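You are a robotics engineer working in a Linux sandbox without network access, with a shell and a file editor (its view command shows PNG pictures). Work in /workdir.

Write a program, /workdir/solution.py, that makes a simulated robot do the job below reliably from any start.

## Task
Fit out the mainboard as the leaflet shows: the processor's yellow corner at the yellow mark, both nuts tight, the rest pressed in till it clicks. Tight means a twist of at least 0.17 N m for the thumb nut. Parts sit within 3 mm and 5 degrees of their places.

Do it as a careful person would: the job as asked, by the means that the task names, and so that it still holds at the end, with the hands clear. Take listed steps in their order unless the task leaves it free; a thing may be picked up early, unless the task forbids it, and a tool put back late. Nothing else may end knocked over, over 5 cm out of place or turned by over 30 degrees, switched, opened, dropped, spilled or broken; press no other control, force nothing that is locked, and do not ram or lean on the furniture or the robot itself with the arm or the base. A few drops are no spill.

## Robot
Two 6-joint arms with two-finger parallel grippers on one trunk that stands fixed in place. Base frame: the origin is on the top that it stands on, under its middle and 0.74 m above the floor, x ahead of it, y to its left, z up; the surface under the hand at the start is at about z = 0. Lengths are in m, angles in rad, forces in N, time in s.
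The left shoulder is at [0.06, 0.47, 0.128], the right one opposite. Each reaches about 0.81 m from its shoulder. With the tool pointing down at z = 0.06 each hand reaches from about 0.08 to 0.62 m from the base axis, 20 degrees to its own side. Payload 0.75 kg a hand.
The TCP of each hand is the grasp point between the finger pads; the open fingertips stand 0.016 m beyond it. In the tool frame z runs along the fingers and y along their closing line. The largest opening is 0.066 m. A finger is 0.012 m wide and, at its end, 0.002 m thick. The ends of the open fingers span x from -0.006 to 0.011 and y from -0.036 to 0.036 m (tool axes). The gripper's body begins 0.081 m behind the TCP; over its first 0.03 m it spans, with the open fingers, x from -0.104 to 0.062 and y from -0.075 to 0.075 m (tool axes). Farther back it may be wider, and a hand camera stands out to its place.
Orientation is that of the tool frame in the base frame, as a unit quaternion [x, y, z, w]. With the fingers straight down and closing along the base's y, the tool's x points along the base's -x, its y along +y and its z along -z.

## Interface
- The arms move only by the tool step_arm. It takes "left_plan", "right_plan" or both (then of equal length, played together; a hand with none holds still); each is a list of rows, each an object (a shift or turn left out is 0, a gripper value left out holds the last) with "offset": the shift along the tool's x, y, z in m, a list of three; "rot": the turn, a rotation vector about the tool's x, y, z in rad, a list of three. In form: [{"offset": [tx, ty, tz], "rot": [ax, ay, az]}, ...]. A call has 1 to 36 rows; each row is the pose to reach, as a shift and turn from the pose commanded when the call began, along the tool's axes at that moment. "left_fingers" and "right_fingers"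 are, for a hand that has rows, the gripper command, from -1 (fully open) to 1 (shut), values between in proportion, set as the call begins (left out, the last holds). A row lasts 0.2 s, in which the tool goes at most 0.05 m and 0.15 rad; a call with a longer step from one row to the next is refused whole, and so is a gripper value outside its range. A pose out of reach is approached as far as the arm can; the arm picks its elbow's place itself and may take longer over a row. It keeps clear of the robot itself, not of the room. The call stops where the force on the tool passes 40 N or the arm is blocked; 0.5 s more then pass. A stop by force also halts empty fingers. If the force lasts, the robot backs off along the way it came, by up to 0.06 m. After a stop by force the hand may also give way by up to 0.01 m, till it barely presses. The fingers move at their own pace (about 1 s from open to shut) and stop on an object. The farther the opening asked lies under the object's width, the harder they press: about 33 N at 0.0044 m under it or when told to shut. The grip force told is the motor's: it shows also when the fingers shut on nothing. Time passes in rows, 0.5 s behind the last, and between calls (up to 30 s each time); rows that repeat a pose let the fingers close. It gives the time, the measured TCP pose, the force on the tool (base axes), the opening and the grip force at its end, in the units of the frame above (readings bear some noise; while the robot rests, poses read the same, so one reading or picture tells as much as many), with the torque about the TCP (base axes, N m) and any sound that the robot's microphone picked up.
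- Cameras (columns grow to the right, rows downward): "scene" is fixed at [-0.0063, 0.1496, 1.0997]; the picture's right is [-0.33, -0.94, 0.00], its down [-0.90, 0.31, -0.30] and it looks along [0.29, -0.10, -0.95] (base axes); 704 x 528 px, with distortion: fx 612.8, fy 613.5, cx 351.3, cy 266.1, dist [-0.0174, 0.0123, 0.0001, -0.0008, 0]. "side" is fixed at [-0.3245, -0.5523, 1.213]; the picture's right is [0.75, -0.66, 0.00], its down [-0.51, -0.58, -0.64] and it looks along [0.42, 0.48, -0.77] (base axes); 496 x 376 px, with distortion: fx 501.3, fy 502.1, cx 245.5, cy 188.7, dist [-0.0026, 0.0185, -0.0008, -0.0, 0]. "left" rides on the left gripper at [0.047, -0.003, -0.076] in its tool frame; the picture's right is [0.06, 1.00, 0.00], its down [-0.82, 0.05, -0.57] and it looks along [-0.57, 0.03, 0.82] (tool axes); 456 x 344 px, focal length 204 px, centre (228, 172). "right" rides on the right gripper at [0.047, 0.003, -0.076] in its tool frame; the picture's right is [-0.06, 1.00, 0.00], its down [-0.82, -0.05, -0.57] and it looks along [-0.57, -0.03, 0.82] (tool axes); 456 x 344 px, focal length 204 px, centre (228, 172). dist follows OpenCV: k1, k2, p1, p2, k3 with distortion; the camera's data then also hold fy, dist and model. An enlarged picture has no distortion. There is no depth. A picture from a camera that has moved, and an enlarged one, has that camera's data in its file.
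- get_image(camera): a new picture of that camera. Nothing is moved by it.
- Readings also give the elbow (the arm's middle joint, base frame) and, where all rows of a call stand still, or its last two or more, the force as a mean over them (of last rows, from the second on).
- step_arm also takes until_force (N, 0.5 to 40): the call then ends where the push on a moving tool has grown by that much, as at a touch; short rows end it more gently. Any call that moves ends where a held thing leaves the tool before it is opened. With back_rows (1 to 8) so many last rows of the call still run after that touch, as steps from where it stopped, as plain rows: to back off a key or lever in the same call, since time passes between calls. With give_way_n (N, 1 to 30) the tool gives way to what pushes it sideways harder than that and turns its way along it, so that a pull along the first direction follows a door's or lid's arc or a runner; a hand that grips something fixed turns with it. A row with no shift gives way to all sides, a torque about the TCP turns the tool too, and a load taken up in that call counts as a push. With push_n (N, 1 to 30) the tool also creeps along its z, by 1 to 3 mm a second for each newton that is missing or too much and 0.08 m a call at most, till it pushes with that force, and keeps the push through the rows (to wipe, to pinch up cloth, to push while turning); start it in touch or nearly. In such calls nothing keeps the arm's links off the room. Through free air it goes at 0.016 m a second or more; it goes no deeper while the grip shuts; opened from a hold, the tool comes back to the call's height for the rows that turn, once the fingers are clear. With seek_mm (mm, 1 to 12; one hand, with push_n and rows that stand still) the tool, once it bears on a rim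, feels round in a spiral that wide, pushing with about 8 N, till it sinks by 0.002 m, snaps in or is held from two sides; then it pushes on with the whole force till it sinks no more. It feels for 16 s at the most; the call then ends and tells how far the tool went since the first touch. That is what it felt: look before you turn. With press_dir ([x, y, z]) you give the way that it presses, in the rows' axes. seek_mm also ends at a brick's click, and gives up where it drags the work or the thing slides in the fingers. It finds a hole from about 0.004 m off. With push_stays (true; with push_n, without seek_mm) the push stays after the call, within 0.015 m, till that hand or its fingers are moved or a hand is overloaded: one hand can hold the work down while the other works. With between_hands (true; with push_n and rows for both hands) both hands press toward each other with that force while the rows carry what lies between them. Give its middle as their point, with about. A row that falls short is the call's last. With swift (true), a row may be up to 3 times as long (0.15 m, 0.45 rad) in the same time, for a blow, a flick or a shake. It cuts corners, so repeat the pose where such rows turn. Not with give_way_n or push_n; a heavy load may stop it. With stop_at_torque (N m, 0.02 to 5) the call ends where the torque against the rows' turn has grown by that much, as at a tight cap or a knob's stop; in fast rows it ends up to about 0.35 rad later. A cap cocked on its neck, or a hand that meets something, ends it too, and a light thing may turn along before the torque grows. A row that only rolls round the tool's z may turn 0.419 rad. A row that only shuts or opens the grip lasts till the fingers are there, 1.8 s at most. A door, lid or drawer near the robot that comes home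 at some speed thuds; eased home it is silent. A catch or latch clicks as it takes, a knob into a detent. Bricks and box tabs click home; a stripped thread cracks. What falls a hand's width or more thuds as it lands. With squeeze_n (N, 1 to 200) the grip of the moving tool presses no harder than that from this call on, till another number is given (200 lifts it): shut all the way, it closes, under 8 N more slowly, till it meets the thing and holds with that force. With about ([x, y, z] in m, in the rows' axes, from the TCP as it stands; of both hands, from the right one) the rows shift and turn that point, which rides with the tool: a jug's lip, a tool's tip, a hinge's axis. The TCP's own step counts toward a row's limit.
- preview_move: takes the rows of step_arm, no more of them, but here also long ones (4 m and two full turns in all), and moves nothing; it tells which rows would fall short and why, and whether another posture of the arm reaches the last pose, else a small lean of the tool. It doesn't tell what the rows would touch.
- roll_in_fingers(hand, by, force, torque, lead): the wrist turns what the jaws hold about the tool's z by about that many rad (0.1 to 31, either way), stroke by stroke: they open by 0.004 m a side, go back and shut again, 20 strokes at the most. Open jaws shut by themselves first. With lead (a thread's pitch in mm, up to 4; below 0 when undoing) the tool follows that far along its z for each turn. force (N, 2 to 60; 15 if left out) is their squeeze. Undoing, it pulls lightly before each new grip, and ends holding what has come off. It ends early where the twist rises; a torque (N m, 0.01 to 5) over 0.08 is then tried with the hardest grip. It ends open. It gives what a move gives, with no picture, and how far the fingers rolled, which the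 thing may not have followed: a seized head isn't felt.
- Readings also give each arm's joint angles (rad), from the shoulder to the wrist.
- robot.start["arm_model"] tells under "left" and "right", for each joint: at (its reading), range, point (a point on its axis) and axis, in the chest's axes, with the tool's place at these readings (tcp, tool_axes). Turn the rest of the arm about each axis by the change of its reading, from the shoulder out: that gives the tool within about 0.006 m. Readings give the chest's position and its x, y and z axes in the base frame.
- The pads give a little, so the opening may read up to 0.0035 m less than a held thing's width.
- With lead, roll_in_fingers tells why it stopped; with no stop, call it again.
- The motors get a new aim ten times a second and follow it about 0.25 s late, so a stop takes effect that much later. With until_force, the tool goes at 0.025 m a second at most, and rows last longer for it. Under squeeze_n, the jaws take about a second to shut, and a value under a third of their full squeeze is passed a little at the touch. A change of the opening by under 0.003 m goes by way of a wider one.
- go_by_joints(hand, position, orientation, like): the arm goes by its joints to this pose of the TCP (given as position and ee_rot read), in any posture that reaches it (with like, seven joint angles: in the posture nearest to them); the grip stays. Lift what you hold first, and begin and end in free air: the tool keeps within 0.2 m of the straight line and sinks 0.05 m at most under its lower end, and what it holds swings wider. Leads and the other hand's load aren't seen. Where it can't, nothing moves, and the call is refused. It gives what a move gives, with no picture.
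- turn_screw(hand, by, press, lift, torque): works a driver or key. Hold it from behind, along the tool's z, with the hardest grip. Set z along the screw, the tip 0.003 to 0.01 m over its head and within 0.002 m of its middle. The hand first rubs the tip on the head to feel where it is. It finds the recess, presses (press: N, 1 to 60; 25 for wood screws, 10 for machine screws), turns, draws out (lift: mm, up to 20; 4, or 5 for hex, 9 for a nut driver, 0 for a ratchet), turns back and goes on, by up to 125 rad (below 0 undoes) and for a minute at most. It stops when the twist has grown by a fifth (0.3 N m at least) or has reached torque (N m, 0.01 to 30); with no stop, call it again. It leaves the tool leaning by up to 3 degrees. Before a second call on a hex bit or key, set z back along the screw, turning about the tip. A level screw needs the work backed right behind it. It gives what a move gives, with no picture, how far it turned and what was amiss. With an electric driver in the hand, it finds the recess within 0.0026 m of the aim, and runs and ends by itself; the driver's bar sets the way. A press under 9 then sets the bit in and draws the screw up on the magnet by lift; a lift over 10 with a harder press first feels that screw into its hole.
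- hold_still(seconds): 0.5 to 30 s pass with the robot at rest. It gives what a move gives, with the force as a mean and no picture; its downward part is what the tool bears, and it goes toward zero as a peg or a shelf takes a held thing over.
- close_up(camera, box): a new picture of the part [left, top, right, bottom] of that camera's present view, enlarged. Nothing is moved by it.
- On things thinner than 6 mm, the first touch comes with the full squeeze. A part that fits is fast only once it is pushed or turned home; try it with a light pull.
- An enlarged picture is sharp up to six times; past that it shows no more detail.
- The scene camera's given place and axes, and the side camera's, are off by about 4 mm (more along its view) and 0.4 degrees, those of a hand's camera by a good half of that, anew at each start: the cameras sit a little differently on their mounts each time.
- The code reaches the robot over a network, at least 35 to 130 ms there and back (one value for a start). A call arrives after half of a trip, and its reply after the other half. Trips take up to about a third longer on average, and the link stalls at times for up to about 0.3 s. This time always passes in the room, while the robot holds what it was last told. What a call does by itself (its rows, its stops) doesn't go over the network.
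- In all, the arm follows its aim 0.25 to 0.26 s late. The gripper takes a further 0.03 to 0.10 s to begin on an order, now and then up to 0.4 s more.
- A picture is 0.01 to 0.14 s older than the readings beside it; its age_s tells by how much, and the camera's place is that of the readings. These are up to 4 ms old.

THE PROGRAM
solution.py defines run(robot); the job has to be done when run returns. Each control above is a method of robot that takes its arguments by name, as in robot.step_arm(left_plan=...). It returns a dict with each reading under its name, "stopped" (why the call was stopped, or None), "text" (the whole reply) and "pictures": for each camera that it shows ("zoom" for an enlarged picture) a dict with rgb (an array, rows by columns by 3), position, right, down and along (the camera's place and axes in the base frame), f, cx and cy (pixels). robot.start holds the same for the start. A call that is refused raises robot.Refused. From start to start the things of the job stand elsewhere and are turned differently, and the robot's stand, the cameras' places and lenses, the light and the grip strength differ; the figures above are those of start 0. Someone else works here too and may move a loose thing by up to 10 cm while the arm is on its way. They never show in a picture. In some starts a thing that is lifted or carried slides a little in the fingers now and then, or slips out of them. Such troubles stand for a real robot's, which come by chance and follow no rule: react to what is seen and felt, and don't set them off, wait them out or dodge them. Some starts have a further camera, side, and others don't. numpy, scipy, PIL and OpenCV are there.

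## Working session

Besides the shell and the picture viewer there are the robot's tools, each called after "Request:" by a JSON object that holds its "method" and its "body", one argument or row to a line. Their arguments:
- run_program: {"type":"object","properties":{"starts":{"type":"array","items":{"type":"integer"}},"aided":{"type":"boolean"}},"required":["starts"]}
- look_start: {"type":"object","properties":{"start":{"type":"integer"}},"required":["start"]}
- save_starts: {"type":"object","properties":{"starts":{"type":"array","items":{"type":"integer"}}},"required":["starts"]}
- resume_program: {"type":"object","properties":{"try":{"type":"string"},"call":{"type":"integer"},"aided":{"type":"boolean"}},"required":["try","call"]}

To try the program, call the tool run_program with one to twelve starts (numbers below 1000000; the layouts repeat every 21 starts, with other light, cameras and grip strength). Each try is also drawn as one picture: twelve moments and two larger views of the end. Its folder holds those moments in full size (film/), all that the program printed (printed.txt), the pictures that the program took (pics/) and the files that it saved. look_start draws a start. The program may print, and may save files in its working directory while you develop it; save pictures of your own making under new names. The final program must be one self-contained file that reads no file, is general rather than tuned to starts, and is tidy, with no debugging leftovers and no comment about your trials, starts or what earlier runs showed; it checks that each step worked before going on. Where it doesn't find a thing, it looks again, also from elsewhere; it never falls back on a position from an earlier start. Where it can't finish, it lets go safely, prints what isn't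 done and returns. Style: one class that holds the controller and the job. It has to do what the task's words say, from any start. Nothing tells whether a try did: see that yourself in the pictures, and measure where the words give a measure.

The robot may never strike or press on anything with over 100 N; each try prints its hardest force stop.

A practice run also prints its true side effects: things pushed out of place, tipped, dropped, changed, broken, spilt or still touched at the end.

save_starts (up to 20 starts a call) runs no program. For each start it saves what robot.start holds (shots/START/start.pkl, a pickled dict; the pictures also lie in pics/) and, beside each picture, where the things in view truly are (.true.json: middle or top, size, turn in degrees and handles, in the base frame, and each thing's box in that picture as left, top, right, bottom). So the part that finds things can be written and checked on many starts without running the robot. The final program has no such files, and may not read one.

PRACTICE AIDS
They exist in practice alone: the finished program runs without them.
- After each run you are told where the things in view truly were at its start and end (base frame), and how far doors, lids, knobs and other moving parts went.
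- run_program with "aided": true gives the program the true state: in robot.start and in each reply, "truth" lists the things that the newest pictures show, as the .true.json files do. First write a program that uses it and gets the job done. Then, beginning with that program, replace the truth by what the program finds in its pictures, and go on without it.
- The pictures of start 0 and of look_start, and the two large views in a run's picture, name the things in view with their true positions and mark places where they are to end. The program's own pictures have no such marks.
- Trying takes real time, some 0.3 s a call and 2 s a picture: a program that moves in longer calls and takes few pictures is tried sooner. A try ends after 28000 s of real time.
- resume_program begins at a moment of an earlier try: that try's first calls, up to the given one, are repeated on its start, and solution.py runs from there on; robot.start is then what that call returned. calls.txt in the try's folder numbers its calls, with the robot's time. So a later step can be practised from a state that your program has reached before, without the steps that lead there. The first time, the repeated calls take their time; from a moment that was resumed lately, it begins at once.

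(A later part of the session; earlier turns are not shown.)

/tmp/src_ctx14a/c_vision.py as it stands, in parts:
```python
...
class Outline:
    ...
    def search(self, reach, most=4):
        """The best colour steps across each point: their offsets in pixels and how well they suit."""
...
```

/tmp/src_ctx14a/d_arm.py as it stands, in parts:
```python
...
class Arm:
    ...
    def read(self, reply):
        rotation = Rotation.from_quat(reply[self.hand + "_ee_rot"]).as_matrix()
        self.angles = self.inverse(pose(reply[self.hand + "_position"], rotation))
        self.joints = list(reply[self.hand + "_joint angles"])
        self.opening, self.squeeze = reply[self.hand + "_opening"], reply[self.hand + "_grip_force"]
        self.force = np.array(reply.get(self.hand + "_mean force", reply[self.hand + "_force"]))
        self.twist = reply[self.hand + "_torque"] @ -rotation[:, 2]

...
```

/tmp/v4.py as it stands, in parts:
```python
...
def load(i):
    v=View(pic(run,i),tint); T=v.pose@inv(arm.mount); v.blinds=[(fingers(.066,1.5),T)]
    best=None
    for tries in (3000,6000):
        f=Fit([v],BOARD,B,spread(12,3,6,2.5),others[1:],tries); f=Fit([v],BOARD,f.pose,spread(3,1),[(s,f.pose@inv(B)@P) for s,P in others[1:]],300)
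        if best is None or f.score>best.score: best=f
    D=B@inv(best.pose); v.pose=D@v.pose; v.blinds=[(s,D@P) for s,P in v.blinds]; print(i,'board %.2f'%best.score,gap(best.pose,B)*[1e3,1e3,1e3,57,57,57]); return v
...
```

```bash
cd /workdir; cat src/g_finding.py; ls tools /tmp/*.py | tr '\n' ' '
```

```text
    # ------------------------------------------------------------ finding things

    def shoot(self, camera, box):
        """An enlarged picture of a part of a camera's view."""
        picture = self.call("close_up", camera=camera, box=[int(v) for v in box])["pictures"]["zoom"]
        if camera == "scene":
            return View(picture, self.tints[camera], self.left.body() + self.right.body())
        arm = getattr(self, camera)
        view = View(picture, self.tints[camera], [(fingers(arm.opening, 1.5), arm.tool())])
        view.pose = arm.camera()
        return view

    def chart(self, camera, whole):
        """Takes enlarged pictures of all the table that shows in a camera's whole view."""
        pixels = whole.project(Chart.grid(0.02).reshape(-1, 3))
        pixels, size = pixels[whole.holds(pixels)], whole.size / 2.6
        last = np.maximum(pixels.max(0) - size, 0)
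        first = np.minimum(pixels.min(0), last)
        corners = itertools.product(*map(np.linspace, first, last, 2 + ((last - first) / (0.82 * size)).astype(int)))
        boxes = [(*corner, *(corner + size)) for corner in corners
                 if np.all(abs(pixels - corner - size / 2) < 0.41 * size, 1).any()]
        return Chart([self.shoot(camera, box) for box in [(0, 0, *whole.size)] + boxes])

    def charts(self):
        """Yields charts of the table: by the scene camera with the left arm in two places, then by the left hand."""
        for swung in (0.75, 1.9):
            self.park(self.right), self.park(self.left, swung)
            self.overview = self.chart("scene", View(self.robot.start["pictures"]["scene"]))
            self.leaflets += [Thing(LEAFLET, T) for T in self.overview.leaflets()
                              if all(abs(T[1, 3] - known.pose[1, 3]) > 0.3 for known in self.leaflets)]
            self.place_board(self.spot(self.overview, self.board))
            if self.board.pose is not None:
                self.holder.pose = self.spot(self.overview, self.holder)
                yield self.overview
        if self.board.pose is None:
            raise Trouble("the board is nowhere to be seen")
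        self.employ(self.left)
        for place in ((0.22, 0.3, 0), (0.42, 0.44, 0), (0.44, 0.14, 0), (0.2, -0.02, 0), (0.4, -0.08, 0)):
            self.face(self.left, np.array(place), 0.3)
            chart = self.chart("left", self.left.view())
            if self.holder.pose is None:
                self.holder.pose = self.spot(chart, self.holder)
            yield chart

    def survey(self, wanted):
        """Looks for these parts as they are laid out, till all are surely found."""
        for number, chart in enumerate(self.charts()):
            for _ in range(2):
                self.identify(chart, [part for part in wanted if part.merit < SURE])
            if all(part.merit >= SURE for part in wanted) and (self.leaflets or number):
                break
        self.clutter = self.overview.clutter(self.scenery())
        if self.first_sight is None:
            self.first_sight, self.laid_out = self.overview, self.scenery(self.board, self.holder)

    def spot(self, chart, thing):
        """The pose of the board or the holder; it stays what it was unless the chart clearly shows another."""
        others = self.scenery(self.board, self.holder, *self.parts)
        (likeness, guess), = chart.candidates(thing.shape, yawed(np.eye(4), 1), 1, chart.hidden_by(others))
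        fit = max((Fit(chart.views[:1], thing.shape, guess @ T, spread(4, 6, 0.1, 0.05), others, 800)
                   for T in yawed(np.eye(4), 1)[::6]), key=lambda fit: fit.score)
        self.log('spot', len(thing.shape.solids), '%.2f %.2f' % (likeness, fit.score), fit.pose[:2, 3] * 1e3, yaw_of(fit.pose) / DEG)
        if likeness < 0.33 or fit.score < 0.25:
            return thing.pose
        corners = thing.shape.corners
        if thing.pose is not None and norm(apply(fit.pose, corners) - apply(thing.pose, corners)).max() < 6 * MM:
            return thing.pose
        return flat_pose(*fit.pose[:2, 3], 0, yaw_of(fit.pose))

    def matches(self, chart, part, fallen):
        """The places in a chart that look like the part, as it is laid out or else fallen, each as (merit, pose)."""
        unsure = [part] + [other for other in self.parts if other.merit < SURE]
        beds = [self.board, self.holder] + [self.rest] * (part.shape is PROCESSOR)
        on_board = chart.hidden_by([(BOARD, self.board.pose)])
        barred = chart.hidden_by(self.scenery(*beds, *unsure))
        if part.upset and chart is self.overview:
            barred |= ~(chart.changed_since(self.first_sight) | chart.hidden_by(self.laid_out))
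        lies = part.lies(part.falls if fallen else part.rests)
        guesses = chart.candidates(part.shape, lies, 5, barred | on_board)
        if fallen:
            guesses += chart.candidates(part.shape, lies, 3, barred | ~on_board)
        guesses = [(likeness, self.perched(part, T, chart.eye),
                    spread(4, 6, 4, 8) if fallen or T[2, 2] < 0.9 else spread(4, 6, 0.4, 0.1))
                   for likeness, T in guesses]
        if self.holder.pose is not None and not fallen:
            guesses += [(0.8, self.holder.pose @ slot, spread(1.5, 1, 0.4, 0.5)) for slot in part.slots]
        others, found = self.scenery(*unsure), []
        for likeness, T, doubt in guesses:
            view = chart.view_of(part.shape, T)
            fit = locate(view, part.shape, T, doubt, others, 600)
            found.append((likeness * fit.score * hue_match(view, part.shape, fit.pose, others), fit.pose))
        return found

    def perched(self, part, T, eye):
        """A part's pose on the table; over the board or the holder, it is moved towards the eye to rest on that."""
        middle = apply(T, part.shape.middle)
        beds = [(thing.shape, thing.pose) for thing in (self.board, self.holder) if thing.pose is not None]
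        level = np.clip(1 - cast(beds, np.r_[middle[:2], 1], -UP[None])[0][0], 0, 0.027)
        return shifted(T, (eye - middle) * level / (eye - middle)[2])

    def rivals(self, part, T):
        """The other parts that are believed to be where this one would be."""
        return [other for other in self.parts if other is not part and other.pose is not None
                and other.shape.distance(apply(inv(other.pose) @ T, part.shape.middle[None]), MM) < MM]

    def identify(self, chart, parts):
        """Gives these parts the best places in a chart that no other part has a better claim to."""
        kinds = {part.shape: part for part in parts}
        found = {shape: self.matches(chart, part, False) for shape, part in kinds.items()}
        claims = [(merit, T, part) for part in parts for merit, T in found[part.shape]]
        for merit, T, part in ranked(claims):
            rivals = self.rivals(part, T)
            if merit > max([0.04, part.merit] + [other.merit for other in rivals]):
                for other in rivals:
                    other.lose()
                part.pose, part.merit = T, merit
        self.log('identify', *['%s %.2f %s' % (p.name, p.merit, p.pose is not None and (np.round(apply(p.pose, p.shape.middle) * 1e3), np.round(p.pose[2, :3], 1))) for p in parts])

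    def suspects(self, chart, part):
        """The poses in a chart that are worth a closer look for a lost part, the best first."""
        found = self.matches(chart, part, False)
        found += [(merit * (1 if part.upset else 0.7), T) for merit, T in self.matches(chart, part, True)]
        found = [(merit, T) for merit, T in ranked(found) if merit > 0.08
                 and all(other.merit < SURE for other in self.rivals(part, T))]
        self.log('suspects', *['%.2f %s' % (m, np.round(apply(T, part.shape.middle) * 1e3)) for m, T in found[:5]])
        return [T for _, T in found]

    def inspect(self, part):
        """Looks at a loose part from close by, and finds just how it lies. Returns whether it is there."""
        middle, others = apply(part.pose, part.shape.middle), self.scenery(part)
        still = spread(5, 5, 0.4, 0.1) if part.pose[2, 2] > 0.999 else spread(5, 5, 3, 4)
        for _ in range(2):
            self.face(self.left, middle, 0.17)
            view = self.look(self.left, apply(part.pose, part.around(0.04)))
            fits = [(locate(view, part.shape, part.pose @ twin, doubt, others, 2000), handicap)
                    for twin in part.look_alikes() for doubt, handicap in ((still, 0), (spread(6, 6, 7, 10), 0.07))]
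            merits = [(fit.score - handicap) * hue_match(view, part.shape, fit.pose, others) for fit, handicap in fits]
            fit = fits[np.argmax(merits)][0]
            self.note('inspect ' + part.name, self.left, [view], fit, others)
            self.log('  merits', np.array(merits), mmdeg(gap(fit.pose, part.pose)))
            if max(merits) > 0.22:
                part.pose, part.merit = fit.pose, 1
                return True
        return False

    def study(self, part):
        """Finds how a part lies that may have fallen, from above and from aside. Returns whether it is there.

        At the place where it is known to have been left, a fainter likeness will do.
        """
        arm, shape, others = self.left, part.shape, self.scenery(part)
        middle, floor = apply(part.pose, shape.middle), apply(part.pose, shape.corners)[:, 2].min()
        self.face(arm, middle, 0.17)
        above = self.look(arm, apply(part.pose, part.around(0.02)))
        guesses = [shifted(T, (*middle[:2], max(floor, 0))) for T in part.lies(part.falls)]
        guesses += [part.pose @ pose(rotation=turn(axis * k / 4)) for axis in (X, Y) for k in (-2, -1, 1, 2)]
        enough, checks = 0.2 if part.merit == 1 else 0.3, []
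        found = [appraise(above, shape, part.pose, spread(4, 6), others)] + shortlist(above, shape, guesses, others)
        merit, best = ranked(found)[0]
        self.keep(part, 'above', above, others, found)
        if merit < enough / 2:
            return False
        for lean in (0.7, 0.55):
            self.face(arm, apply(best, shape.middle), 0.17, lean)
            aside = self.look(arm, apply(best, part.around()))
            checks.append(triangulate(above, aside, shape, [T for _, T in found], others))
            self.keep(part, 'aside', aside, others, checks[-1:])
            if checks[-1][0] > 0.3:
                break
        merit, best = ranked(checks)[0]
        if merit > enough:
            part.pose, part.merit, part.upset = best, 1, True
        return merit > enough

    def confirm(self, part):
        return part.pose is not None and (not part.upset and self.inspect(part) or self.study(part))

    def find(self, part):
        """Makes sure where a loose part is; if it is not where it was, the whole table is searched."""
        if self.confirm(part):
            return
        part.lose()
        checked = [np.ones(3)]
        for chart in self.charts():
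            quota = len(checked) + 2
            for T in self.suspects(chart, part):
                middle = apply(T, part.shape.middle)
                if len(checked) < quota and norm(middle - checked).min() > 0.012:
                    checked.append(middle)
                    part.pose = T
                    if self.confirm(part):
                        self.clutter = self.overview.clutter(self.scenery())
                        return
                    part.lose()
        raise Trouble("it is nowhere to be seen")
/tmp/_all.py /tmp/a.py /tmp/b1.py /tmp/b2.py /tmp/b3.py /tmp/b4.py /tmp/bf.py /tmp/bf2.py /tmp/c1.py /tmp/c2.py /tmp/c3.py /tmp/c4.py /tmp/c_old.py /tmp/cards.py /tmp/d0.py /tmp/e1.py /tmp/e2.py /tmp/e3.py /tmp/e4.py /tmp/e5.py /tmp/e6.py /tmp/ed.py /tmp/ends.py /tmp/f1.py /tmp/final_v1.py /tmp/final_v2.py /tmp/lint.py /tmp/m.py /tmp/modes.py /tmp/nuts.py /tmp/nuts2.py /tmp/o1.py /tmp/o2.py /tmp/o3.py /tmp/p0.py /tmp/p1.py /tmp/p2.py /tmp/p3.py /tmp/q.py /tmp/rs.py /tmp/sheet.py /tmp/sy2.py /tmp/sync.py /tmp/t.py /tmp/t1.py /tmp/t2.py /tmp/t3.py /tmp/t4.py /tmp/t5.py /tmp/t6.py /tmp/tr.py /tmp/tr2.py /tmp/u1.py /tmp/u2.py /tmp/u3.py /tmp/u4.py /tmp/u5.py /tmp/u6.py /tmp/u7.py /tmp/u8.py /tmp/v.py /tmp/v1.py /tmp/v2.py /tmp/v3.py /tmp/v4.py /tmp/w.py /tmp/x1.py /tmp/x10.py /tmp/x11.py /tmp/x2.py /tmp/x3.py /tmp/x4.py /tmp/x5.py /tmp/x6.py /tmp/x7.py /tmp/x8.py /tmp/x9.py /tmp/x_cards.py /tmp/x_cards2.py /tmp/xc.py /tmp/xdrop.py /tmp/xforce.py /tmp/xloop.py /tmp/xr.py  tools: __pycache__ base0.py build.py calls.py clicks.py err.py fix.pkl kin0.py lay.py lg.sh lib.py mock.py mont.py nv.py ov.sh parts.py plot.py pm.py rc.py rect.py sec.sh sh.py 
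```

```bash
cd /workdir; cat tools/nv.py; cat tools/lib.py; cat tools/ov.sh; sed -n 1,223p src/c_vision.py
```

```text
"""nv.py run note[:view] ... : overlays of fits -> /tmp/a.png   (env C=cols W=width RAW=1)"""
exec(open('/workdir/tools/lib.py').read())
import os
LEAF=LEAFLET
def load(run): return pickle.load(open(f'/workdir/runs/{run}/log.pkl','rb'))
def mkview(v):
    w=View.__new__(View); w.blinds=[]; w.rgb=(v[0] if v[0].ndim==3 else cv2.imdecode(v[0],1)).astype(np.float32); w.size=np.array(w.rgb.shape[1::-1]); w.f,w.centre,w.pose=v[1:4]; return w
def shape_of(what):
    for p in kit():
        if what.endswith(p.name): return p.shape
    return {'board':BOARD,'holder':HOLDER}.get(what.split()[-1])
def others_of(n): return [(globals()[k[0]] if isinstance(k[0],str) else Shape(k[0]),T) for k,T in n['others'] if not isinstance(k[0],str) or globals().get(k[0]) is not None]
if __name__=='__main__':
    ims=[];lab=[]; N=None
    for a in sys.argv[1:]:
        if '_start' in a: N=load(a)['notes']; continue
        i,_,j=a.partition(':'); n=N[int(i)]; v=mkview(n['views'][int(j or -1)])
        ims.append(draw(v,[] if os.environ.get('RAW') else [(shape_of(n['what']),n['pose'])],others_of(n))); lab.append('%s %s %.2f'%(i,n['what'],n['score']))
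    save(ims,int(os.environ.get('C',3)),w=int(os.environ.get('W',456)),labels=lab)
import glob, pickle, sys, time
open('/tmp/_all.py','w').write(''.join(open(f).read() for f in sorted(glob.glob('/workdir/src/[a-w]_*.py')))); exec(compile(open('/tmp/_all.py').read(),'/tmp/_all.py','exec'))
np.set_printoptions(precision=2,suppress=True,linewidth=200)
def draw(view,items,others=(),k=2,gamma=0.7):
    im=cv2.resize((255*(np.clip(view.rgb,0,255)/255.)**gamma).astype(np.uint8),None,fx=k,fy=k,interpolation=cv2.INTER_CUBIC)
    for n,(shape,T) in enumerate(items):
        o=Outline(view,shape,T,list(others)+[x for j,x in enumerate(items) if j!=n],3.0)
        if not len(o.points): continue
        off,mer=o.search(3,2); good=(mer*(abs(off)<1.0)).max(1)>0.25
        for p,g in zip(o.pixels,good):
            cv2.circle(im,tuple(np.round((p*k-0.5)*4).astype(int)),2,(0,255,0) if g else (255,0,0),-1,cv2.LINE_8,2)
    return im
def save(ims,cols,out='/tmp/a.png',w=None,labels=None):
    w=w or ims[0].shape[1]; h=w*3//4; o=[]
    for i,im in enumerate(ims):
        s=min(w/im.shape[1],h/im.shape[0]); im=cv2.resize(im,None,fx=s,fy=s,interpolation=cv2.INTER_AREA) if abs(s-1)>.02 else im
        c=np.zeros((h,w,3),np.uint8); c[:im.shape[0],:im.shape[1]]=im[:h,:w,::-1]
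        cv2.putText(c,str(labels[i] if labels else i),(4,14),0,.5,(0,0,255),1); o.append(c)
    while len(o)%cols: o.append(o[0]*0)
    cv2.imwrite(out,np.vstack([np.hstack(o[i:i+cols]) for i in range(0,len(o),cols)]))
for r in "$@"; do echo "--- $r"; grep -E "=====|TROUBLE|RETRY|MOVED|END|REVIEW|recover|pop|thud|crack|DROPPED|take over failed|Trace|stopped in" runs/$r/log.txt | sed -E 's/ real [0-9]+$//; s/^\[([0-9]+) ([0-9]+)[.][0-9]\]/[\1 \2]/; s/ +/ /g; s/ reply step_arm//; s/memory module/RAM/; s/TROUBLE/T:/' | cut -c1-75 | awk '{printf "%s; ", $0}' | sed 's/===== //g' | cut -c1-${W:-2600}; echo; done


# ---------------------------------------------------------------- pictures

def tone(rgb):
    """Chroma and log brightness of white-balanced colours."""
    lifted = rgb + 7.0
    total = lifted.sum(-1)
    return lifted / total[..., None] - 1 / 3, np.log(total / 3)


CHROMA, BRIGHTNESS = tone(np.array([c for c, _ in COLOURS.values()], float))
STRAY = np.array([s for _, s in COLOURS.values()])
SHINY = np.isin(list(COLOURS), ("gold", "groove"))


def chroma_misfit(chroma, colour):
    """Squared, scaled distance of a chroma from that of a colour, which may be paler or deeper."""
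    wanted = CHROMA[colour]
    size = np.sum(wanted * wanted, -1)
    depth = np.clip(np.sum(chroma * wanted, -1) / (size + 1e-9), 0.55, 1.5)
    return np.sum((chroma - depth[..., None] * wanted) ** 2, -1) / (0.035 ** 2 + 0.03 * size)


def tint_of(rgb):
    """The colour cast of a picture, from its bright, nearly grey pixels."""
    pixels = rgb.reshape(-1, 3)[::7] + 1.0
    total = pixels.sum(1)
    grey = (total > np.percentile(total, 60)) & (pixels.max(1) < 250)
    grey &= abs(pixels / total[:, None] - 1 / 3).max(1) < 0.07
    tint = np.median(pixels[grey], 0) if grey.any() else np.ones(3)
    return tint / tint.mean()


class View:
    """A picture with its camera. The camera's z looks ahead, its x to the right and its y down.

    `blinds` are the parts of the robot that stand in the picture, as (shape, pose) pairs.
    """

    def __init__(self, picture, tint=(1, 1, 1), blinds=()):
        self.blinds = list(blinds)
        self.rgb = picture["rgb"].astype(np.float32) / np.float32(tint)
        self.size = np.array(self.rgb.shape[1::-1])
        self.f, self.centre = picture["f"], np.array([picture["cx"], picture["cy"]])
        axes = np.array([picture["right"], picture["down"], picture["along"]]).T
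        self.pose = pose(picture["position"], Rotation.from_matrix(axes).as_matrix())

    def project(self, points):
        local = apply(inv(self.pose), points)
        return self.centre + self.f * local[..., :2] / np.maximum(local[..., 2:], 1e-4)

    def rays(self, pixels):
        flat = (np.asarray(pixels) - self.centre) / self.f
        return np.concatenate([flat, np.ones_like(flat[..., :1])], -1) @ self.pose[:3, :3].T

    def on_level(self, pixels, z):
        rays = self.rays(pixels)
        return self.pose[:3, 3] + rays * (z - self.pose[2, 3]) / np.minimum(rays[..., 2:], -1e-6)

    def holds(self, pixels, margin=0):
        return np.all((pixels >= margin) & (pixels <= self.size - margin), -1)

    def hidden(self, pixels, things=()):
        """Which of the pixels lie outside the picture, or show the robot or one of these (shape, pose) pairs."""
        mask = np.zeros(self.size[::-1], np.uint8)
        for shape, T in [*things, *self.blinds]:
            for low, high, _, _ in shape.solids:
                corners = np.clip(self.project(apply(T, np.vstack([low, high]) * MM)), -30000, 30000)
                cv2.fillConvexPoly(mask, cv2.convexHull(corners.astype(np.int32)), 1)
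        at = np.clip(pixels, 0, self.size - 1).astype(int)
        return (mask[at[..., 1], at[..., 0]] > 0) | ~self.holds(pixels)

    def sample(self, pixels):
        at = (pixels - 0.5).astype(np.float32)
        return cv2.remap(self.rgb, at[..., 0], at[..., 1], cv2.INTER_LINEAR, borderMode=cv2.BORDER_REPLICATE)


class Outline:
    """Points on the edges of a thing that a view should show, with the colours on both sides."""

    def __init__(self, view, shape, T, others=(), spacing=5.0):
        eye = view.pose[:3, 3]
        facing = shape.planes[:, :3] @ apply(inv(T), eye) > shape.planes[:, 3]
        front = facing[shape.edges[:, 2]].astype(int) + facing[shape.edges[:, 3]]
        edges = shape.edges[(front == 1) | ((front == 2) & (shape.edges[:, 4] == 0))]
        ends = apply(T, shape.corners)[edges[:, :2]]
        depth = np.maximum(apply(inv(view.pose), ends)[..., 2].min(1), 0.03)
        length = np.minimum(norm(np.diff(view.project(ends), axis=1)[:, 0]),
                            view.f * norm(ends[:, 1] - ends[:, 0]) / depth)
        count = np.floor(length / spacing + np.arange(len(edges)) * 0.618 % 1).astype(int)
        edge = np.repeat(np.arange(len(edges)), count)
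        share = (np.arange(len(edge)) - np.repeat(np.cumsum(count) - count, count) + 0.5) / count[edge]
        along = (ends[:, 1] - ends[:, 0])[edge]
        points = ends[edge, 0] + along * share[:, None]
        pixels = view.project(points)
        keep = view.holds(pixels, 4)
        edge, along, points, pixels = (a[keep] for a in (edge, along, points, pixels))
        tangent = view.project(points + along * 1e-3) - pixels
        across = tangent[:, ::-1] * (1, -1) / (norm(tangent)[:, None] + 1e-12)
        rays = np.vstack([points - eye, view.rays(pixels - 1.3 * across), view.rays(pixels + 1.3 * across)])
        far, colour, normal, _ = (a.reshape(3, len(points), *a.shape[1:])
                                  for a in cast([(shape, T), *others, *view.blinds], eye, rays))
        crease = colour[1] == colour[2]
        keep = ((far[0] > 1 - 0.3 * MM / norm(points - eye)) & (colour[1:] != HIDDEN).all(0)
                & ~(crease & (np.sum(normal[1] * normal[2], 1) > 0.7)))
        a, b = (shape.planes[edges[edge[keep], k], :3] @ T[:3, :3].T for k in (2, 3))
        self.view, self.outward = view, (a + b) / (1 + np.sum(a * b, 1, keepdims=True))
        self.points, self.pixels, self.across = points[keep], pixels[keep], across[keep]
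        self.sides = colour[1:, keep]
        contrast = (norm(CHROMA[self.sides[0]] - CHROMA[self.sides[1]]) / 0.1
                    + abs(BRIGHTNESS[self.sides[0]] - BRIGHTNESS[self.sides[1]]))
        self.weight = np.clip(contrast, 0.25, 1)

    def search(self, reach, most=4):
        """The best colour steps across each point: their offsets in pixels and how well they suit."""
        steps = np.arange(-reach - 3, reach + 4)
        line = self.pixels[:, None] + steps[:, None] * self.across[:, None]
        tangent = self.across[:, None, ::-1] * (1, -1)
        rgb = sum(self.view.sample(line + k * tangent) for k in (-2, -1, 0, 1, 2)) / 5
        slope = norm(rgb[:, 2:] - rgb[:, :-2])
        before, here, after = slope[:, 1:-3], slope[:, 2:-2], slope[:, 3:-1]
        chroma, bright = tone(rgb)
        a, b = self.sides[:, :, None]
        hue, glare = 1, rgb.max(2) > 235
        for side, span in ((a, slice(1, -5)), (b, slice(5, -1))):
            misfit = chroma_misfit(chroma[:, span], side) * ~(glare[:, span] & SHINY[side])
            hue = hue * (np.exp(-0.5 * misfit) + 0.1) / 1.1
        step = bright[:, 5:-1] - bright[:, 1:-5] - BRIGHTNESS[b] + BRIGHTNESS[a]
        shade = np.exp(-0.5 * step ** 2 / (STRAY[a] ** 2 + STRAY[b] ** 2))
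        faint = 8 + 0.12 * rgb[:, 3:-3].mean(2)
        merit = hue * shade * here ** 2 / (here ** 2 + faint ** 2) * ((here > before) & (here >= after))
        offset = steps[3:-3] + 0.5 * (before - after) / np.minimum(before - 2 * here + after, -1e-6)
        best = np.argsort(-merit, 1)[:, :most]
        merit = np.take_along_axis(merit, best, 1)
        return np.where(merit > 0, np.take_along_axis(offset, best, 1), 0), merit

    def slopes(self):
        """Pixels across the edge for each metre that a point moves."""
        local = apply(inv(self.view.pose), self.points)
        inner = np.c_[self.across, -np.sum(self.across * local[:, :2], 1) / local[:, 2]]
        return (self.view.f / local[:, 2:] * inner) @ self.view.pose[:3, :3].T


class Fit:
    """The pose of a thing that best explains its edges in some views, near a guess.

    spread holds, as columns, the steps of one standard deviation that the guess may be off by.
    Two more unknowns let all solids be a little larger or smaller, and bright areas bleed into dark ones.
    score is the share of the expected edges that were found; covariance tells what is left unsure.
    """

    SWELL, BLEED = 0.2 * MM, 0.3

    def __init__(self, views, shape, guess, spread, others=(), tries=400):
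        self.pose, self.score, self.count, self.covariance = guess, 0.0, 0, spread @ spread.T
        random = np.random.RandomState(0)
        spread = np.c_[spread, np.zeros((6, 2))]
        self.state = state = np.zeros(spread.shape[1])
        for stage in range(4):
            wide = stage < 2 and tries > 0
            slopes, offsets, merits, weights = [], [], [], []
            for view in views:
                outline = Outline(view, shape, self.pose, others, 8.0 if wide else 4.0)
                if not len(outline.points):
                    continue
                across = outline.slopes()
                slope = np.c_[across, np.cross(outline.points - self.pose[:3, 3], across)] @ spread
                slope[:, -2] = self.SWELL * np.sum(across * outline.outward, 1)
                slope[:, -1] = self.BLEED * np.clip(np.subtract(*BRIGHTNESS[outline.sides]), -1, 1)
                reach = int(np.clip(2.5 * np.percentile(norm(slope), 80) / (1 + 2 * stage), 5, 45)) if wide else 4
                offset, merit = outline.search(reach, 6 if wide else 2)
                slopes.append(slope), offsets.append(offset), merits.append(merit), weights.append(outline.weight)
            if sum(map(len, slopes)) < 8:
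                self.score = 0.0
                return
            self.slope, self.offset, self.merit, self.weight = map(np.concatenate, (slopes, offsets, merits, weights))
            self.offset += (self.slope[:, :-2] @ state[:-2])[:, None]
            self.trust = min(0.35, 60 / self.weight.sum())
            starts, blurs = state[None], (1.2, 0.8, 0.6, 0.6)
            if wide:
                blur = float(np.clip(np.percentile(norm(self.slope), 80) / (3 + 6 * stage), 1.5, 6))
                starts = state + np.vstack([0 * state, random.randn(tries, len(state)) / (1 + 2 * stage)])
                starts = starts[np.r_[0, np.argsort(-self.likelihood(starts, blur))[:14]]]
                blurs = np.geomspace(blur, 1.0, 8)
            for blur in blurs:
                starts, firmness = self.improve(starts, blur)
            best = np.argmax(self.likelihood(starts, blur))
            state = starts[best]
            self.pose = nudged(guess, spread @ state)
        self.covariance = spread @ np.linalg.inv(firmness[best]) @ spread.T
        self.count = self.weight.sum()
        self.score = np.minimum(2 * self.pulls(state[None], 0.9)[1].max(2)[0], 1) @ self.weight / self.count
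        self.state = state

    def pulls(self, states, blur):
        miss = self.offset - (states @ self.slope.T)[:, :, None]
        return miss, self.merit * np.exp(-0.5 * (miss / blur) ** 2)

    def likelihood(self, states, blur):
        found = np.log(0.08 + self.pulls(states, blur)[1].sum(2)) @ self.weight
        return self.trust * found - 0.5 * np.sum(states ** 2, 1)

    def improve(self, states, blur):
        miss, pull = self.pulls(states, blur)
        pull = pull / (0.08 + pull.sum(2, keepdims=True)) * (self.weight * self.trust / blur ** 2)[:, None]
        firmness = np.eye(states.shape[1]) + (self.slope.T * pull.sum(2)[:, None]) @ self.slope
        force = np.sum(pull * miss, 2) @ self.slope - states
        return states + np.linalg.solve(firmness, force[..., None])[..., 0], firmness


def spread(shift, angle, rise=None, lean=None):
    """Standard deviations (mm, degrees) of a pose: sideways, in yaw, in height and in tilt."""
    rise, lean = shift if rise is None else rise, angle if lean is None else lean
    return np.diag([shift * MM, shift * MM, rise * MM, lean * DEG, lean * DEG, angle * DEG])


def locate(view, shape, guess, doubt, others, tries):
    """A fit in one view that puts little trust in how large the thing looks."""
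    slack = np.r_[0.5 * MM / (shape.high - shape.low).max() * (apply(guess, shape.middle) - view.pose[:3, 3]), 0, 0, 0]
    fit = Fit([view], shape, guess, np.c_[doubt, slack], others, tries)
    fit.pose = nudged(fit.pose, -slack * fit.state[doubt.shape[1]])
    return fit
```

```bash
cd /workdir; C=4 W=420 python3 tools/nv.py 047_start20 12 13 14 15 16 17 18 22 23 25 26 27; grep -n "" src/c_whole.py | sed -n '/def hue_match/,$p'
```

```text
3:def hue_match(view, shape, T, others, shades=False):
4:    """How well the picture has the shape's hues, and if asked its shades, where the shape should show.
5:
6:    Each colour counts by the root of its area.
7:    """
8:    corners = np.clip(view.project(apply(T, shape.corners)), 0, view.size)
9:    pixels = np.stack(np.meshgrid(*np.linspace(corners.min(0), corners.max(0), 40).T), -1)
10:    _, colour, _, number = cast([(shape, T), *others, *view.blinds], view.pose[:3, 3], view.rays(pixels.reshape(-1, 2)))
11:    chroma, bright = tone(view.sample(pixels).reshape(-1, 3))
12:    misfit = chroma_misfit(chroma, colour)
13:    if shades:
14:        excess = bright - BRIGHTNESS[colour]
15:        misfit += ((excess - np.median(excess)) / STRAY[colour]) ** 2
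16:    misfit, colour = misfit[number == 0], colour[number == 0]
17:    counts = np.bincount(colour, minlength=len(COLOURS))
18:    weight = (0.25 + np.minimum(norm(CHROMA) / 0.1, 1))[colour] / np.sqrt(counts[colour])
19:    return weight @ np.exp(-0.25 * misfit) / (weight.sum() + 1e-9)
20:
21:
22:def appraise(view, shape, guess, doubt, others):
23:    """The pose near a guess that suits the view best, as (merit, pose); the merit goes by edges and colours."""
24:    fit = locate(view, shape, guess, doubt, others, 800)
25:    return fit.score * hue_match(view, shape, fit.pose, others, True), fit.pose
26:
27:
28:def ranked(found):
29:    return sorted(found, key=lambda item: -item[0])
30:
31:
32:def shortlist(view, shape, guesses, others):
33:    """The few poses that suit a view best, as (merit, pose), from many rough guesses."""
34:    guesses = sorted(guesses, key=lambda T: -hue_match(view, shape, T, others, True))[:40]
35:    found = ranked(appraise(view, shape, T, spread(6, 8, 5, 8), others) for T in guesses)[:8]
36:    return [ranked([(merit, T), appraise(view, shape, T, spread(4, 4, 5, 12), others)])[0] for merit, T in found]
37:
38:
39:def triangulate(first, second, shape, guesses, others):
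40:    """The pose that suits two views best, as (merit, pose), from poses that suit the first."""
41:    def cross_check(T):
42:        sight = apply(T, shape.middle) - first.pose[:3, 3]
43:        doubt = np.c_[spread(1.2, 2, 1, 6), np.r_[sight / norm(sight) * 9 * MM, 0, 0, 0]]
44:        merit, T = appraise(second, shape, T, doubt, others)
45:        return (merit + appraise(first, shape, T, spread(1.2, 0.7), others)[0]) / 2, T
46:
47:    found = ranked(map(cross_check, guesses))
48:    again = [cross_check(appraise(view, shape, T, spread(5, 3, 2, 6), others)[1])
49:             for _, T in found[:2] for view in (first, second)]
50:    return ranked(found + again)[0]
51:
52:
53:class Chart:
54:    """The table as one camera shows it, drawn from above, with how well each cell suits each colour.
55:
56:    The first view is the camera's whole picture, and the others are enlarged parts of it.
57:    """
58:
59:    AREA, LEVEL, CELL = np.array([(0.0, -0.3), (0.68, 0.6)]), 12 * MM, 2 * MM
60:
61:    def __init__(self, views):
62:        self.views, self.eye = views, views[0].pose[:3, 3]
63:        points = self.grid(self.CELL / 2)
64:        pixels = views[0].project(points)
65:        whole, seen = views[0].sample(pixels), ~views[0].hidden(pixels)
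66:        rgb, best = whole.copy(), np.zeros(seen.shape)
67:        for view in views[1:]:
68:            pixels = view.project(points)
69:            margin = np.minimum(pixels, view.size - pixels).min(-1)
70:            if (margin > best).any():
71:                tile = view.sample(pixels)[margin > best]
72:                rgb[margin > best] = tile * np.median((whole[margin > best] + 1) / (tile + 1))
73:                best = np.maximum(best, margin)
74:        pixels = rgb[seen][::5]
75:        rgb *= 200 / np.median(pixels[pixels.sum(1) > np.median(pixels.sum(1))], 0)
76:        chroma, bright = tone(rgb)
77:        busy = cv2.GaussianBlur(abs(bright - cv2.GaussianBlur(bright, None, 2)), None, 2)
78:        plain = np.exp(-0.5 * chroma_misfit(chroma, TABLE) - (busy / 0.05) ** 2) * (bright > np.log(90))
79:        coarse = functools.partial(cv2.resize, dsize=None, fx=0.5, fy=0.5, interpolation=cv2.INTER_AREA)
80:        misfits = (chroma_misfit(chroma, c) + ((bright - BRIGHTNESS[c]) / STRAY[c]) ** 2 for c in range(HIDDEN))
81:        self.suits = [coarse(np.float32(np.exp(-0.5 * misfit) * (1 - plain) * seen)) for misfit in misfits]
82:        self.suits[FINS] *= coarse(np.minimum(busy / 0.15, 1))
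83:        self.covered = coarse(np.float32((1 - plain) * seen))
84:        self.points, self.tones = self.grid(self.CELL), coarse(np.float32(np.dstack([chroma * 8, bright, seen])))
85:        strips = cv2.morphologyEx(np.uint8(self.covered > 0.5), cv2.MORPH_OPEN, np.ones((101, 1)))
86:        self.beyond = (cv2.dilate(strips, np.ones((21, 7))) > 0) & (self.points[..., 1] > 0.5)
87:        self.middle = self.points[coarse(np.float32(seen)) > 0].mean(0)
88:
89:    @classmethod
90:    def grid(cls, step):
91:        axes = [np.arange(low + step / 2, high, step) for low, high in cls.AREA.T]
92:        return np.stack(np.meshgrid(*axes, cls.LEVEL, indexing="ij"), -1)[:, :, 0]
93:
94:    def view_of(self, shape, T):
95:        """The enlarged view that shows a thing best."""
96:        corners = apply(T, shape.corners)
97:        return max(self.views[1:] or self.views,
98:                   key=lambda view: np.minimum(view.project(corners), view.size - view.project(corners)).min())
99:
100:    def hidden_by(self, things):
101:        """The cells that are out of sight or show one of these (shape, pose) pairs."""
102:        return self.views[0].hidden(self.views[0].project(self.points), things)
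103:
104:    def changed_since(self, earlier):
105:        """The cells near which the same camera now shows something else, or that it did not show both times."""
106:        changed = (norm(self.tones - earlier.tones) > 0.4) | (self.tones[..., -1] < 1)
107:        changed = cv2.morphologyEx(np.uint8(changed), cv2.MORPH_OPEN, np.ones((2, 2)))
108:        return cv2.erode(cv2.dilate(changed, np.ones((23, 23))), np.ones((15, 15))) > 0
109:
110:    def clutter(self, things):
111:        """For each cell, how far it is to the nearest thing on the table that is none of these (shape, pose) pairs."""
112:        known = cv2.dilate(np.uint8(self.hidden_by(things) | self.beyond), np.ones((9, 9)))
113:        rest = cv2.morphologyEx(np.uint8(self.covered > 0.5) & (1 - known), cv2.MORPH_OPEN, np.ones((4, 4)))
114:        return cv2.distanceTransform(1 - rest, cv2.DIST_L2, 5) * self.CELL
115:
116:    def candidates(self, shape, poses, count, barred):
117:        """The places that look most like the shape in one of these poses about the origin, each as (likeness, pose)."""
118:        likeness = []
119:        for T in poses:
120:            T = shifted(T, self.middle * (1, 1, 0))
121:            corners = self.views[0].on_level(self.views[0].project(apply(T, shape.corners)), self.LEVEL)
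122:            half = int(abs(corners - self.middle).max() / self.CELL) + 4
123:            cells = np.stack(np.meshgrid(*[np.arange(-half, half + 1)] * 2, 0, indexing="ij"), -1) * self.CELL
124:            _, colour, _, number = cast([(shape, T)], self.eye, cells.reshape(-1, 3) + self.middle - self.eye)
125:            colour, inside = colour.reshape(cells.shape[:2]), number.reshape(cells.shape[:2]) == 0
126:            ring = (cv2.dilate(np.uint8(inside), np.ones((7, 7))) > cv2.dilate(np.uint8(inside), np.ones((3, 3))))
127:            areas = np.bincount(colour[inside], minlength=len(COLOURS))
128:            weight = areas ** 1.5 / (areas + 0.05 * areas.sum()) * (0.5 + np.minimum(norm(CHROMA) / 0.1, 1))
129:            likeness.append(sum(cv2.filter2D(self.suits[c], -1, weight[c] / weight.sum()
130:                                             * ((colour == c) / areas[c] - 0.6 * ring / ring.sum()))
131:                                for c in np.flatnonzero(weight > 0.03 * weight.sum())))
132:        best, which, found = np.where(barred | self.beyond, -1, np.max(likeness, 0)), np.argmax(likeness, 0), []
133:        for _ in range(count):
134:            cell = np.unravel_index(best.argmax(), best.shape)
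135:            found.append((best[cell], shifted(poses[which[cell]], self.points[cell] * (1, 1, 0))))
136:            best[norm(self.points - self.points[cell]) < 0.35 * norm(shape.high - shape.low)] = -1
137:        return found
138:
139:    def leaflets(self):
140:        """The poses of the leaflets that stand at the far side of the table."""
141:        view = self.views[0]
142:        bright = cv2.GaussianBlur(view.rgb.min(2), None, 2)
143:        places = np.array([(-88 + 0.454 * w, u, 0.891 * w) for u, w in PRINTED + BLANK]) * MM
144:        feet = np.stack(np.meshgrid(np.arange(0.45, 0.8, 0.005), np.arange(-0.6, 0.5, 0.005), 0), -1).reshape(-1, 3)
145:        yaws, scores = np.arange(-20, 21, 2) * DEG, []
146:        for yaw in yaws:
147:            pixels = view.project(feet[:, None] + places @ turn(UP * yaw).T)
148:            at = np.float32(pixels - 0.5)
149:            values, inside = cv2.remap(bright, at[..., 0], at[..., 1], cv2.INTER_LINEAR), ~view.hidden(pixels)
150:            paper = np.sum(values * inside * (np.arange(len(places)) >= len(PRINTED)), 1, keepdims=True) \
151:                / (inside[:, len(PRINTED):].sum(1, keepdims=True) + 1e-9) + 1
152:            printed, blank = np.split(values / paper, [len(PRINTED)], 1)
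153:            marks = np.c_[np.clip((0.9 - printed) / 0.3, -1, 1), np.clip(1 - abs(blank - 1) / 0.15, -1, 1)]
154:            scores.append(np.minimum(*(part.mean(1) for part in np.split(marks * inside, [len(PRINTED)], 1))))
155:        scores, found = np.array(scores), []
156:        while scores.max() > 0.42 and len(found) < 2:
157:            near = abs(feet[:, 1] - feet[scores.max(0).argmax(), 1])
158:            weight = np.maximum(scores - scores.max() + 0.12, 0) * (near < 0.03)
159:            found.append(flat_pose(*weight.sum(0) @ feet / weight.sum(), weight.sum(1) @ yaws / weight.sum()))
160:            scores[:, near < 0.42] = 0
161:        return found
```

View /tmp/a.png

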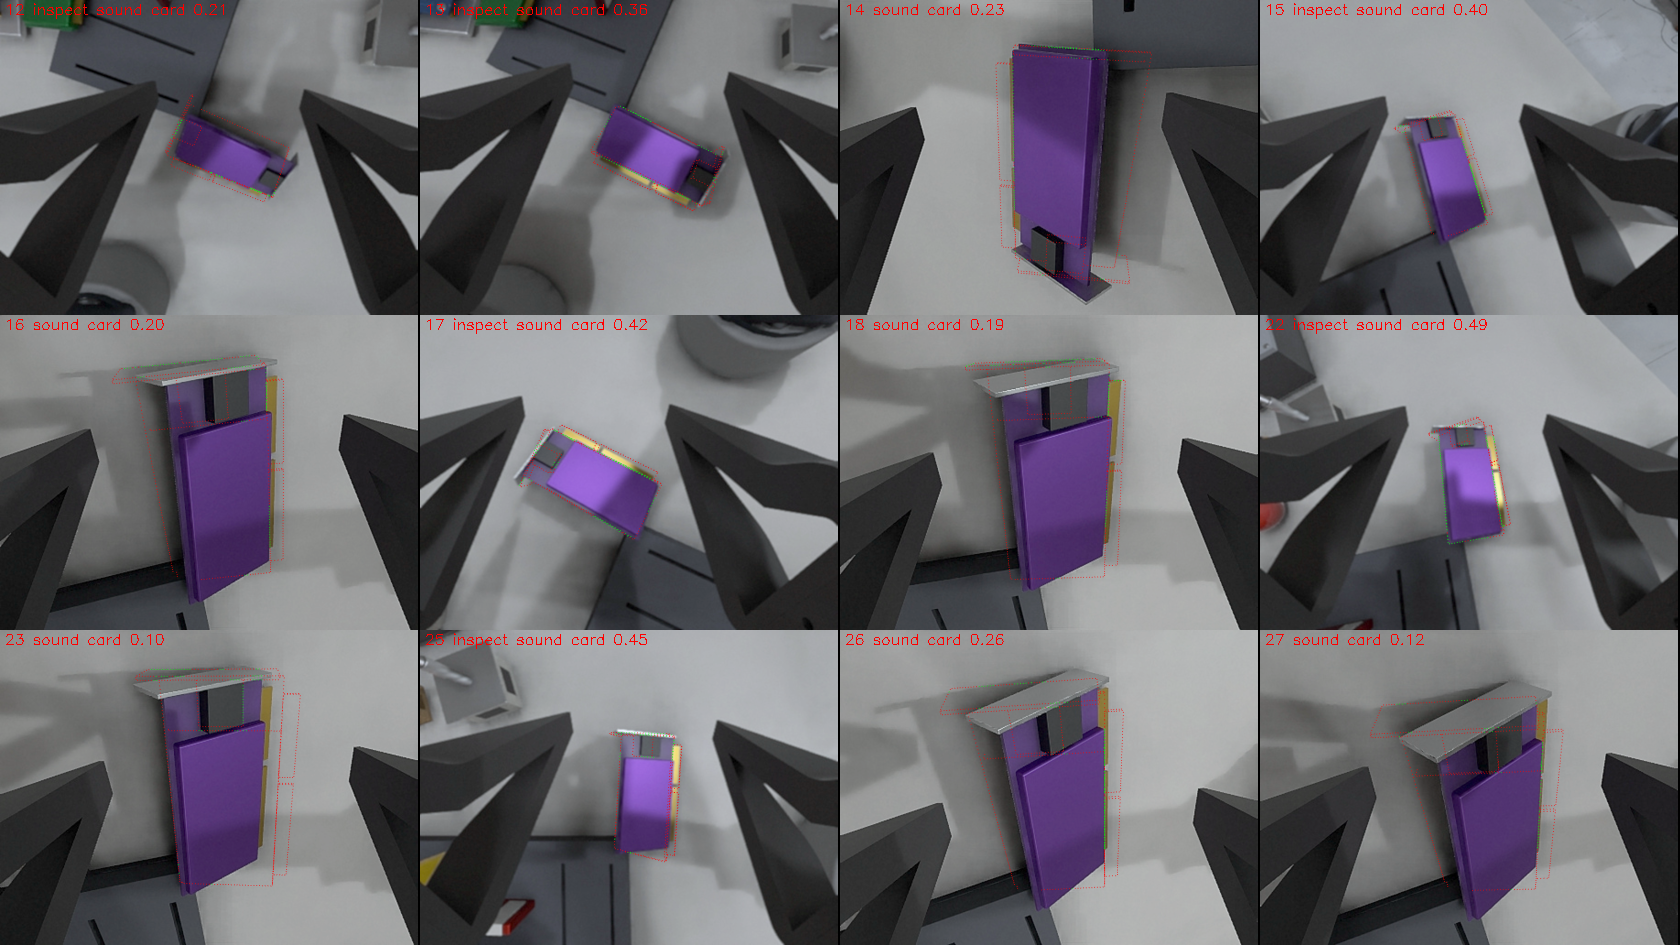

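```bash
cd /workdir; cat > /tmp/m2.py <<'E'
import glob,re,collections
D=collections.defaultdict(list)
for f in sorted(glob.glob('/workdir/runs/0[34]*_start*/log.txt')):
    run=f.split('/')[3]
    if int(run[:3])<36: continue
    L=open(f).read().split('\n')
    for i,l in enumerate(L):
        m=re.search(r'fit \d+ inspect (.*) score',l)
        if m:
            mer=max(map(float,re.search(r'merits \[([^\]]*)\]',L[i+1]).group(1).split()))
            if mer<=.22: continue
            name=m.group(1); nxt=None
            for k in L[i+2:i+12]:
                q=re.search(r'fit \d+ %s score ([\d.]+)'%name,k)
                if q: nxt=float(q.group(1)); break
            D[name.replace('first ','').replace('second ','')].append((mer,nxt,run))
for k,v in D.items():
    v.sort(key=lambda a:a[0]); print(k,len(v),'median %.2f'%v[len(v)//2][0],' '.join('%.2f>%s(%s)'%(a,b,c[1:3]+'/'+c[9:]) for a,b,c in v[:16] if a<.55))
E
python3 /tmp/m2.py; python3 - <<'E'
import json,glob,pickle
for f in sorted(glob.glob('/workdir/shots/*/pics/*scene*.true.json'),key=lambda f:int(f.split('/')[3])):
    d=json.load(open(f)); d=d if isinstance(d,list) else d.get('things',d)
    print(f.split('/')[3],[(t['name'][:3],t['tilt'],t['centre'][2]) for t in d if t['name'].endswith(' card')],end='; ')
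E
```

```text
processor 27 median 0.63 0.25>0.64(37/0) 0.26>0.63(38/0) 0.28>0.71(42/54) 0.29>0.67(39/7) 0.29>0.68(42/56) 0.35>0.66(39/16) 0.38>0.73(38/8) 0.46>0.7(37/2) 0.48>0.69(40/1) 0.53>0.63(41/45) 0.54>0.78(37/4)
cooler 24 median 0.56 0.23>0.51(37/0) 0.42>0.53(38/0) 0.46>0.46(37/2) 0.46>0.39(39/7) 0.50>0.37(40/5) 0.51>0.52(42/55) 0.52>0.47(39/15) 0.53>0.46(38/8) 0.53>0.48(40/11) 0.54>0.55(41/47) 0.54>0.35(41/53)
nut 63 median 0.78 0.23>0.26(39/7) 0.24>0.26(39/7) 0.25>0.4(39/7) 0.27>0.82(41/47) 0.27>0.8(42/55) 0.28>0.14(39/7) 0.28>0.83(40/3) 0.37>None(39/7) 0.37>0.21(39/7) 0.37>0.82(42/54) 0.44>0.77(39/16) 0.48>0.33(39/7) 0.50>0.24(39/7) 0.52>0.18(39/7) 0.53>0.84(39/19) 0.53>0.16(39/7)
beeper 40 median 0.91 0.35>0.25(39/16) 0.36>0.43(39/16) 0.43>0.27(39/16) 0.45>0.23(39/16) 0.48>0.38(39/16) 0.49>0.38(39/16) 0.51>0.42(39/16) 0.52>0.4(39/16) 0.53>0.42(39/16) 0.54>0.45(39/16)
fan 27 median 0.51 0.47>0.56(39/15) 0.47>0.55(39/7) 0.47>0.52(41/47) 0.48>0.55(40/5) 0.48>0.49(42/55) 0.48>0.54(42/59) 0.49>0.55(39/16) 0.49>0.5(41/43) 0.51>0.52(37/2) 0.51>0.53(40/1) 0.51>0.59(40/11) 0.51>0.55(40/3) 0.51>0.0(42/54) 0.51>0.58(42/56) 0.52>0.52(38/8) 0.53>0.57(37/27)
memory module 95 median 0.40 0.24>0.59(39/16) 0.24>0.4(39/16) 0.24>0.48(39/16) 0.24>0.72(42/54) 0.25>0.72(41/43) 0.25>0.52(41/45) 0.27>0.4(39/16) 0.27>0.63(42/59) 0.29>None(41/47) 0.30>0.4(39/16) 0.30>0.4(42/54) 0.31>0.58(40/5) 0.31>None(41/47) 0.31>None(41/47) 0.31>None(41/47) 0.31>None(41/47)
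network card 51 median 0.68 0.24>0.02(38/9) 0.28>0.01(38/9) 0.30>0.02(38/9) 0.30>0.43(38/9) 0.34>0.0(38/9) 0.38>0.07(38/9) 0.38>0.2(38/9) 0.40>0.24(38/9) 0.42>0.02(38/9) 0.44>0.46(39/16) 0.45>0.33(38/9) 0.47>0.03(38/9) 0.53>0.76(37/2)
sound card 54 median 0.73 0.24>0.2(47/20) 0.30>0.23(47/20) 0.30>0.19(47/20) 0.30>0.25(47/20) 0.33>0.05(38/9) 0.34>0.16(47/20) 0.34>0.27(47/20) 0.36>0.26(47/20) 0.42>0.45(42/54) 0.42>0.1(47/20) 0.49>0.74(37/2) 0.49>0.56(38/9) 0.51>0.74(39/19) 0.54>0.79(38/9)
heat sink 38 median 0.59 0.23>0.64(37/4) 0.23>0.52(39/19) 0.25>0.62(37/4) 0.28>0.57(37/2) 0.31>0.68(37/4) 0.40>0.72(37/27) 0.41>0.92(42/56) 0.42>0.66(37/27) 0.47>0.82(40/5) 0.49>0.52(37/27) 0.51>0.53(37/2) 0.52>0.79(38/9) 0.53>0.67(41/47)
boot stick 26 median 0.81 0.41>0.58(39/19)
0 [('net', 90, 0.006), ('sou', 79, 0.01)]; 1 [('net', 90, 0.006), ('sou', 90, 0.006)]; 2 [('net', 90, 0.006), ('sou', 90, 0.006)]; 3 [('net', 90, 0.006), ('sou', 90, 0.006)]; 4 [('net', 0, 0.038), ('sou', 90, 0.006)]; 5 [('net', 90, 0.006), ('sou', 90, 0.006)]; 6 [('net', 90, 0.006), ('sou', 90, 0.006)]; 7 [('net', 90, 0.006), ('sou', 89, 0.011)]; 8 [('net', 90, 0.006), ('sou', 105, 0.012)]; 9 [('net', 102, 0.015), ('sou', 90, 0.016)]; 10 [('net', 66, 0.014), ('sou', 90, 0.006)]; 11 [('net', 90, 0.006), ('sou', 90, 0.006)]; 12 [('net', 90, 0.006), ('sou', 0, 0.038)]; 13 [('net', 90, 0.006), ('sou', 90, 0.006)]; 14 [('net', 90, 0.006), ('sou', 90, 0.006)]; 15 [('net', 90, 0.006), ('sou', 111, 0.015)]; 16 [('net', 0, 0.038), ('sou', 90, 0.006)]; 17 [('net', 90, 0.006), ('sou', 0, 0.038)]; 18 [('net', 90, 0.006), ('sou', 90, 0.006)]; 19 [('net', 90, 0.006), ('sou', 104, 0.015)]; 
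```

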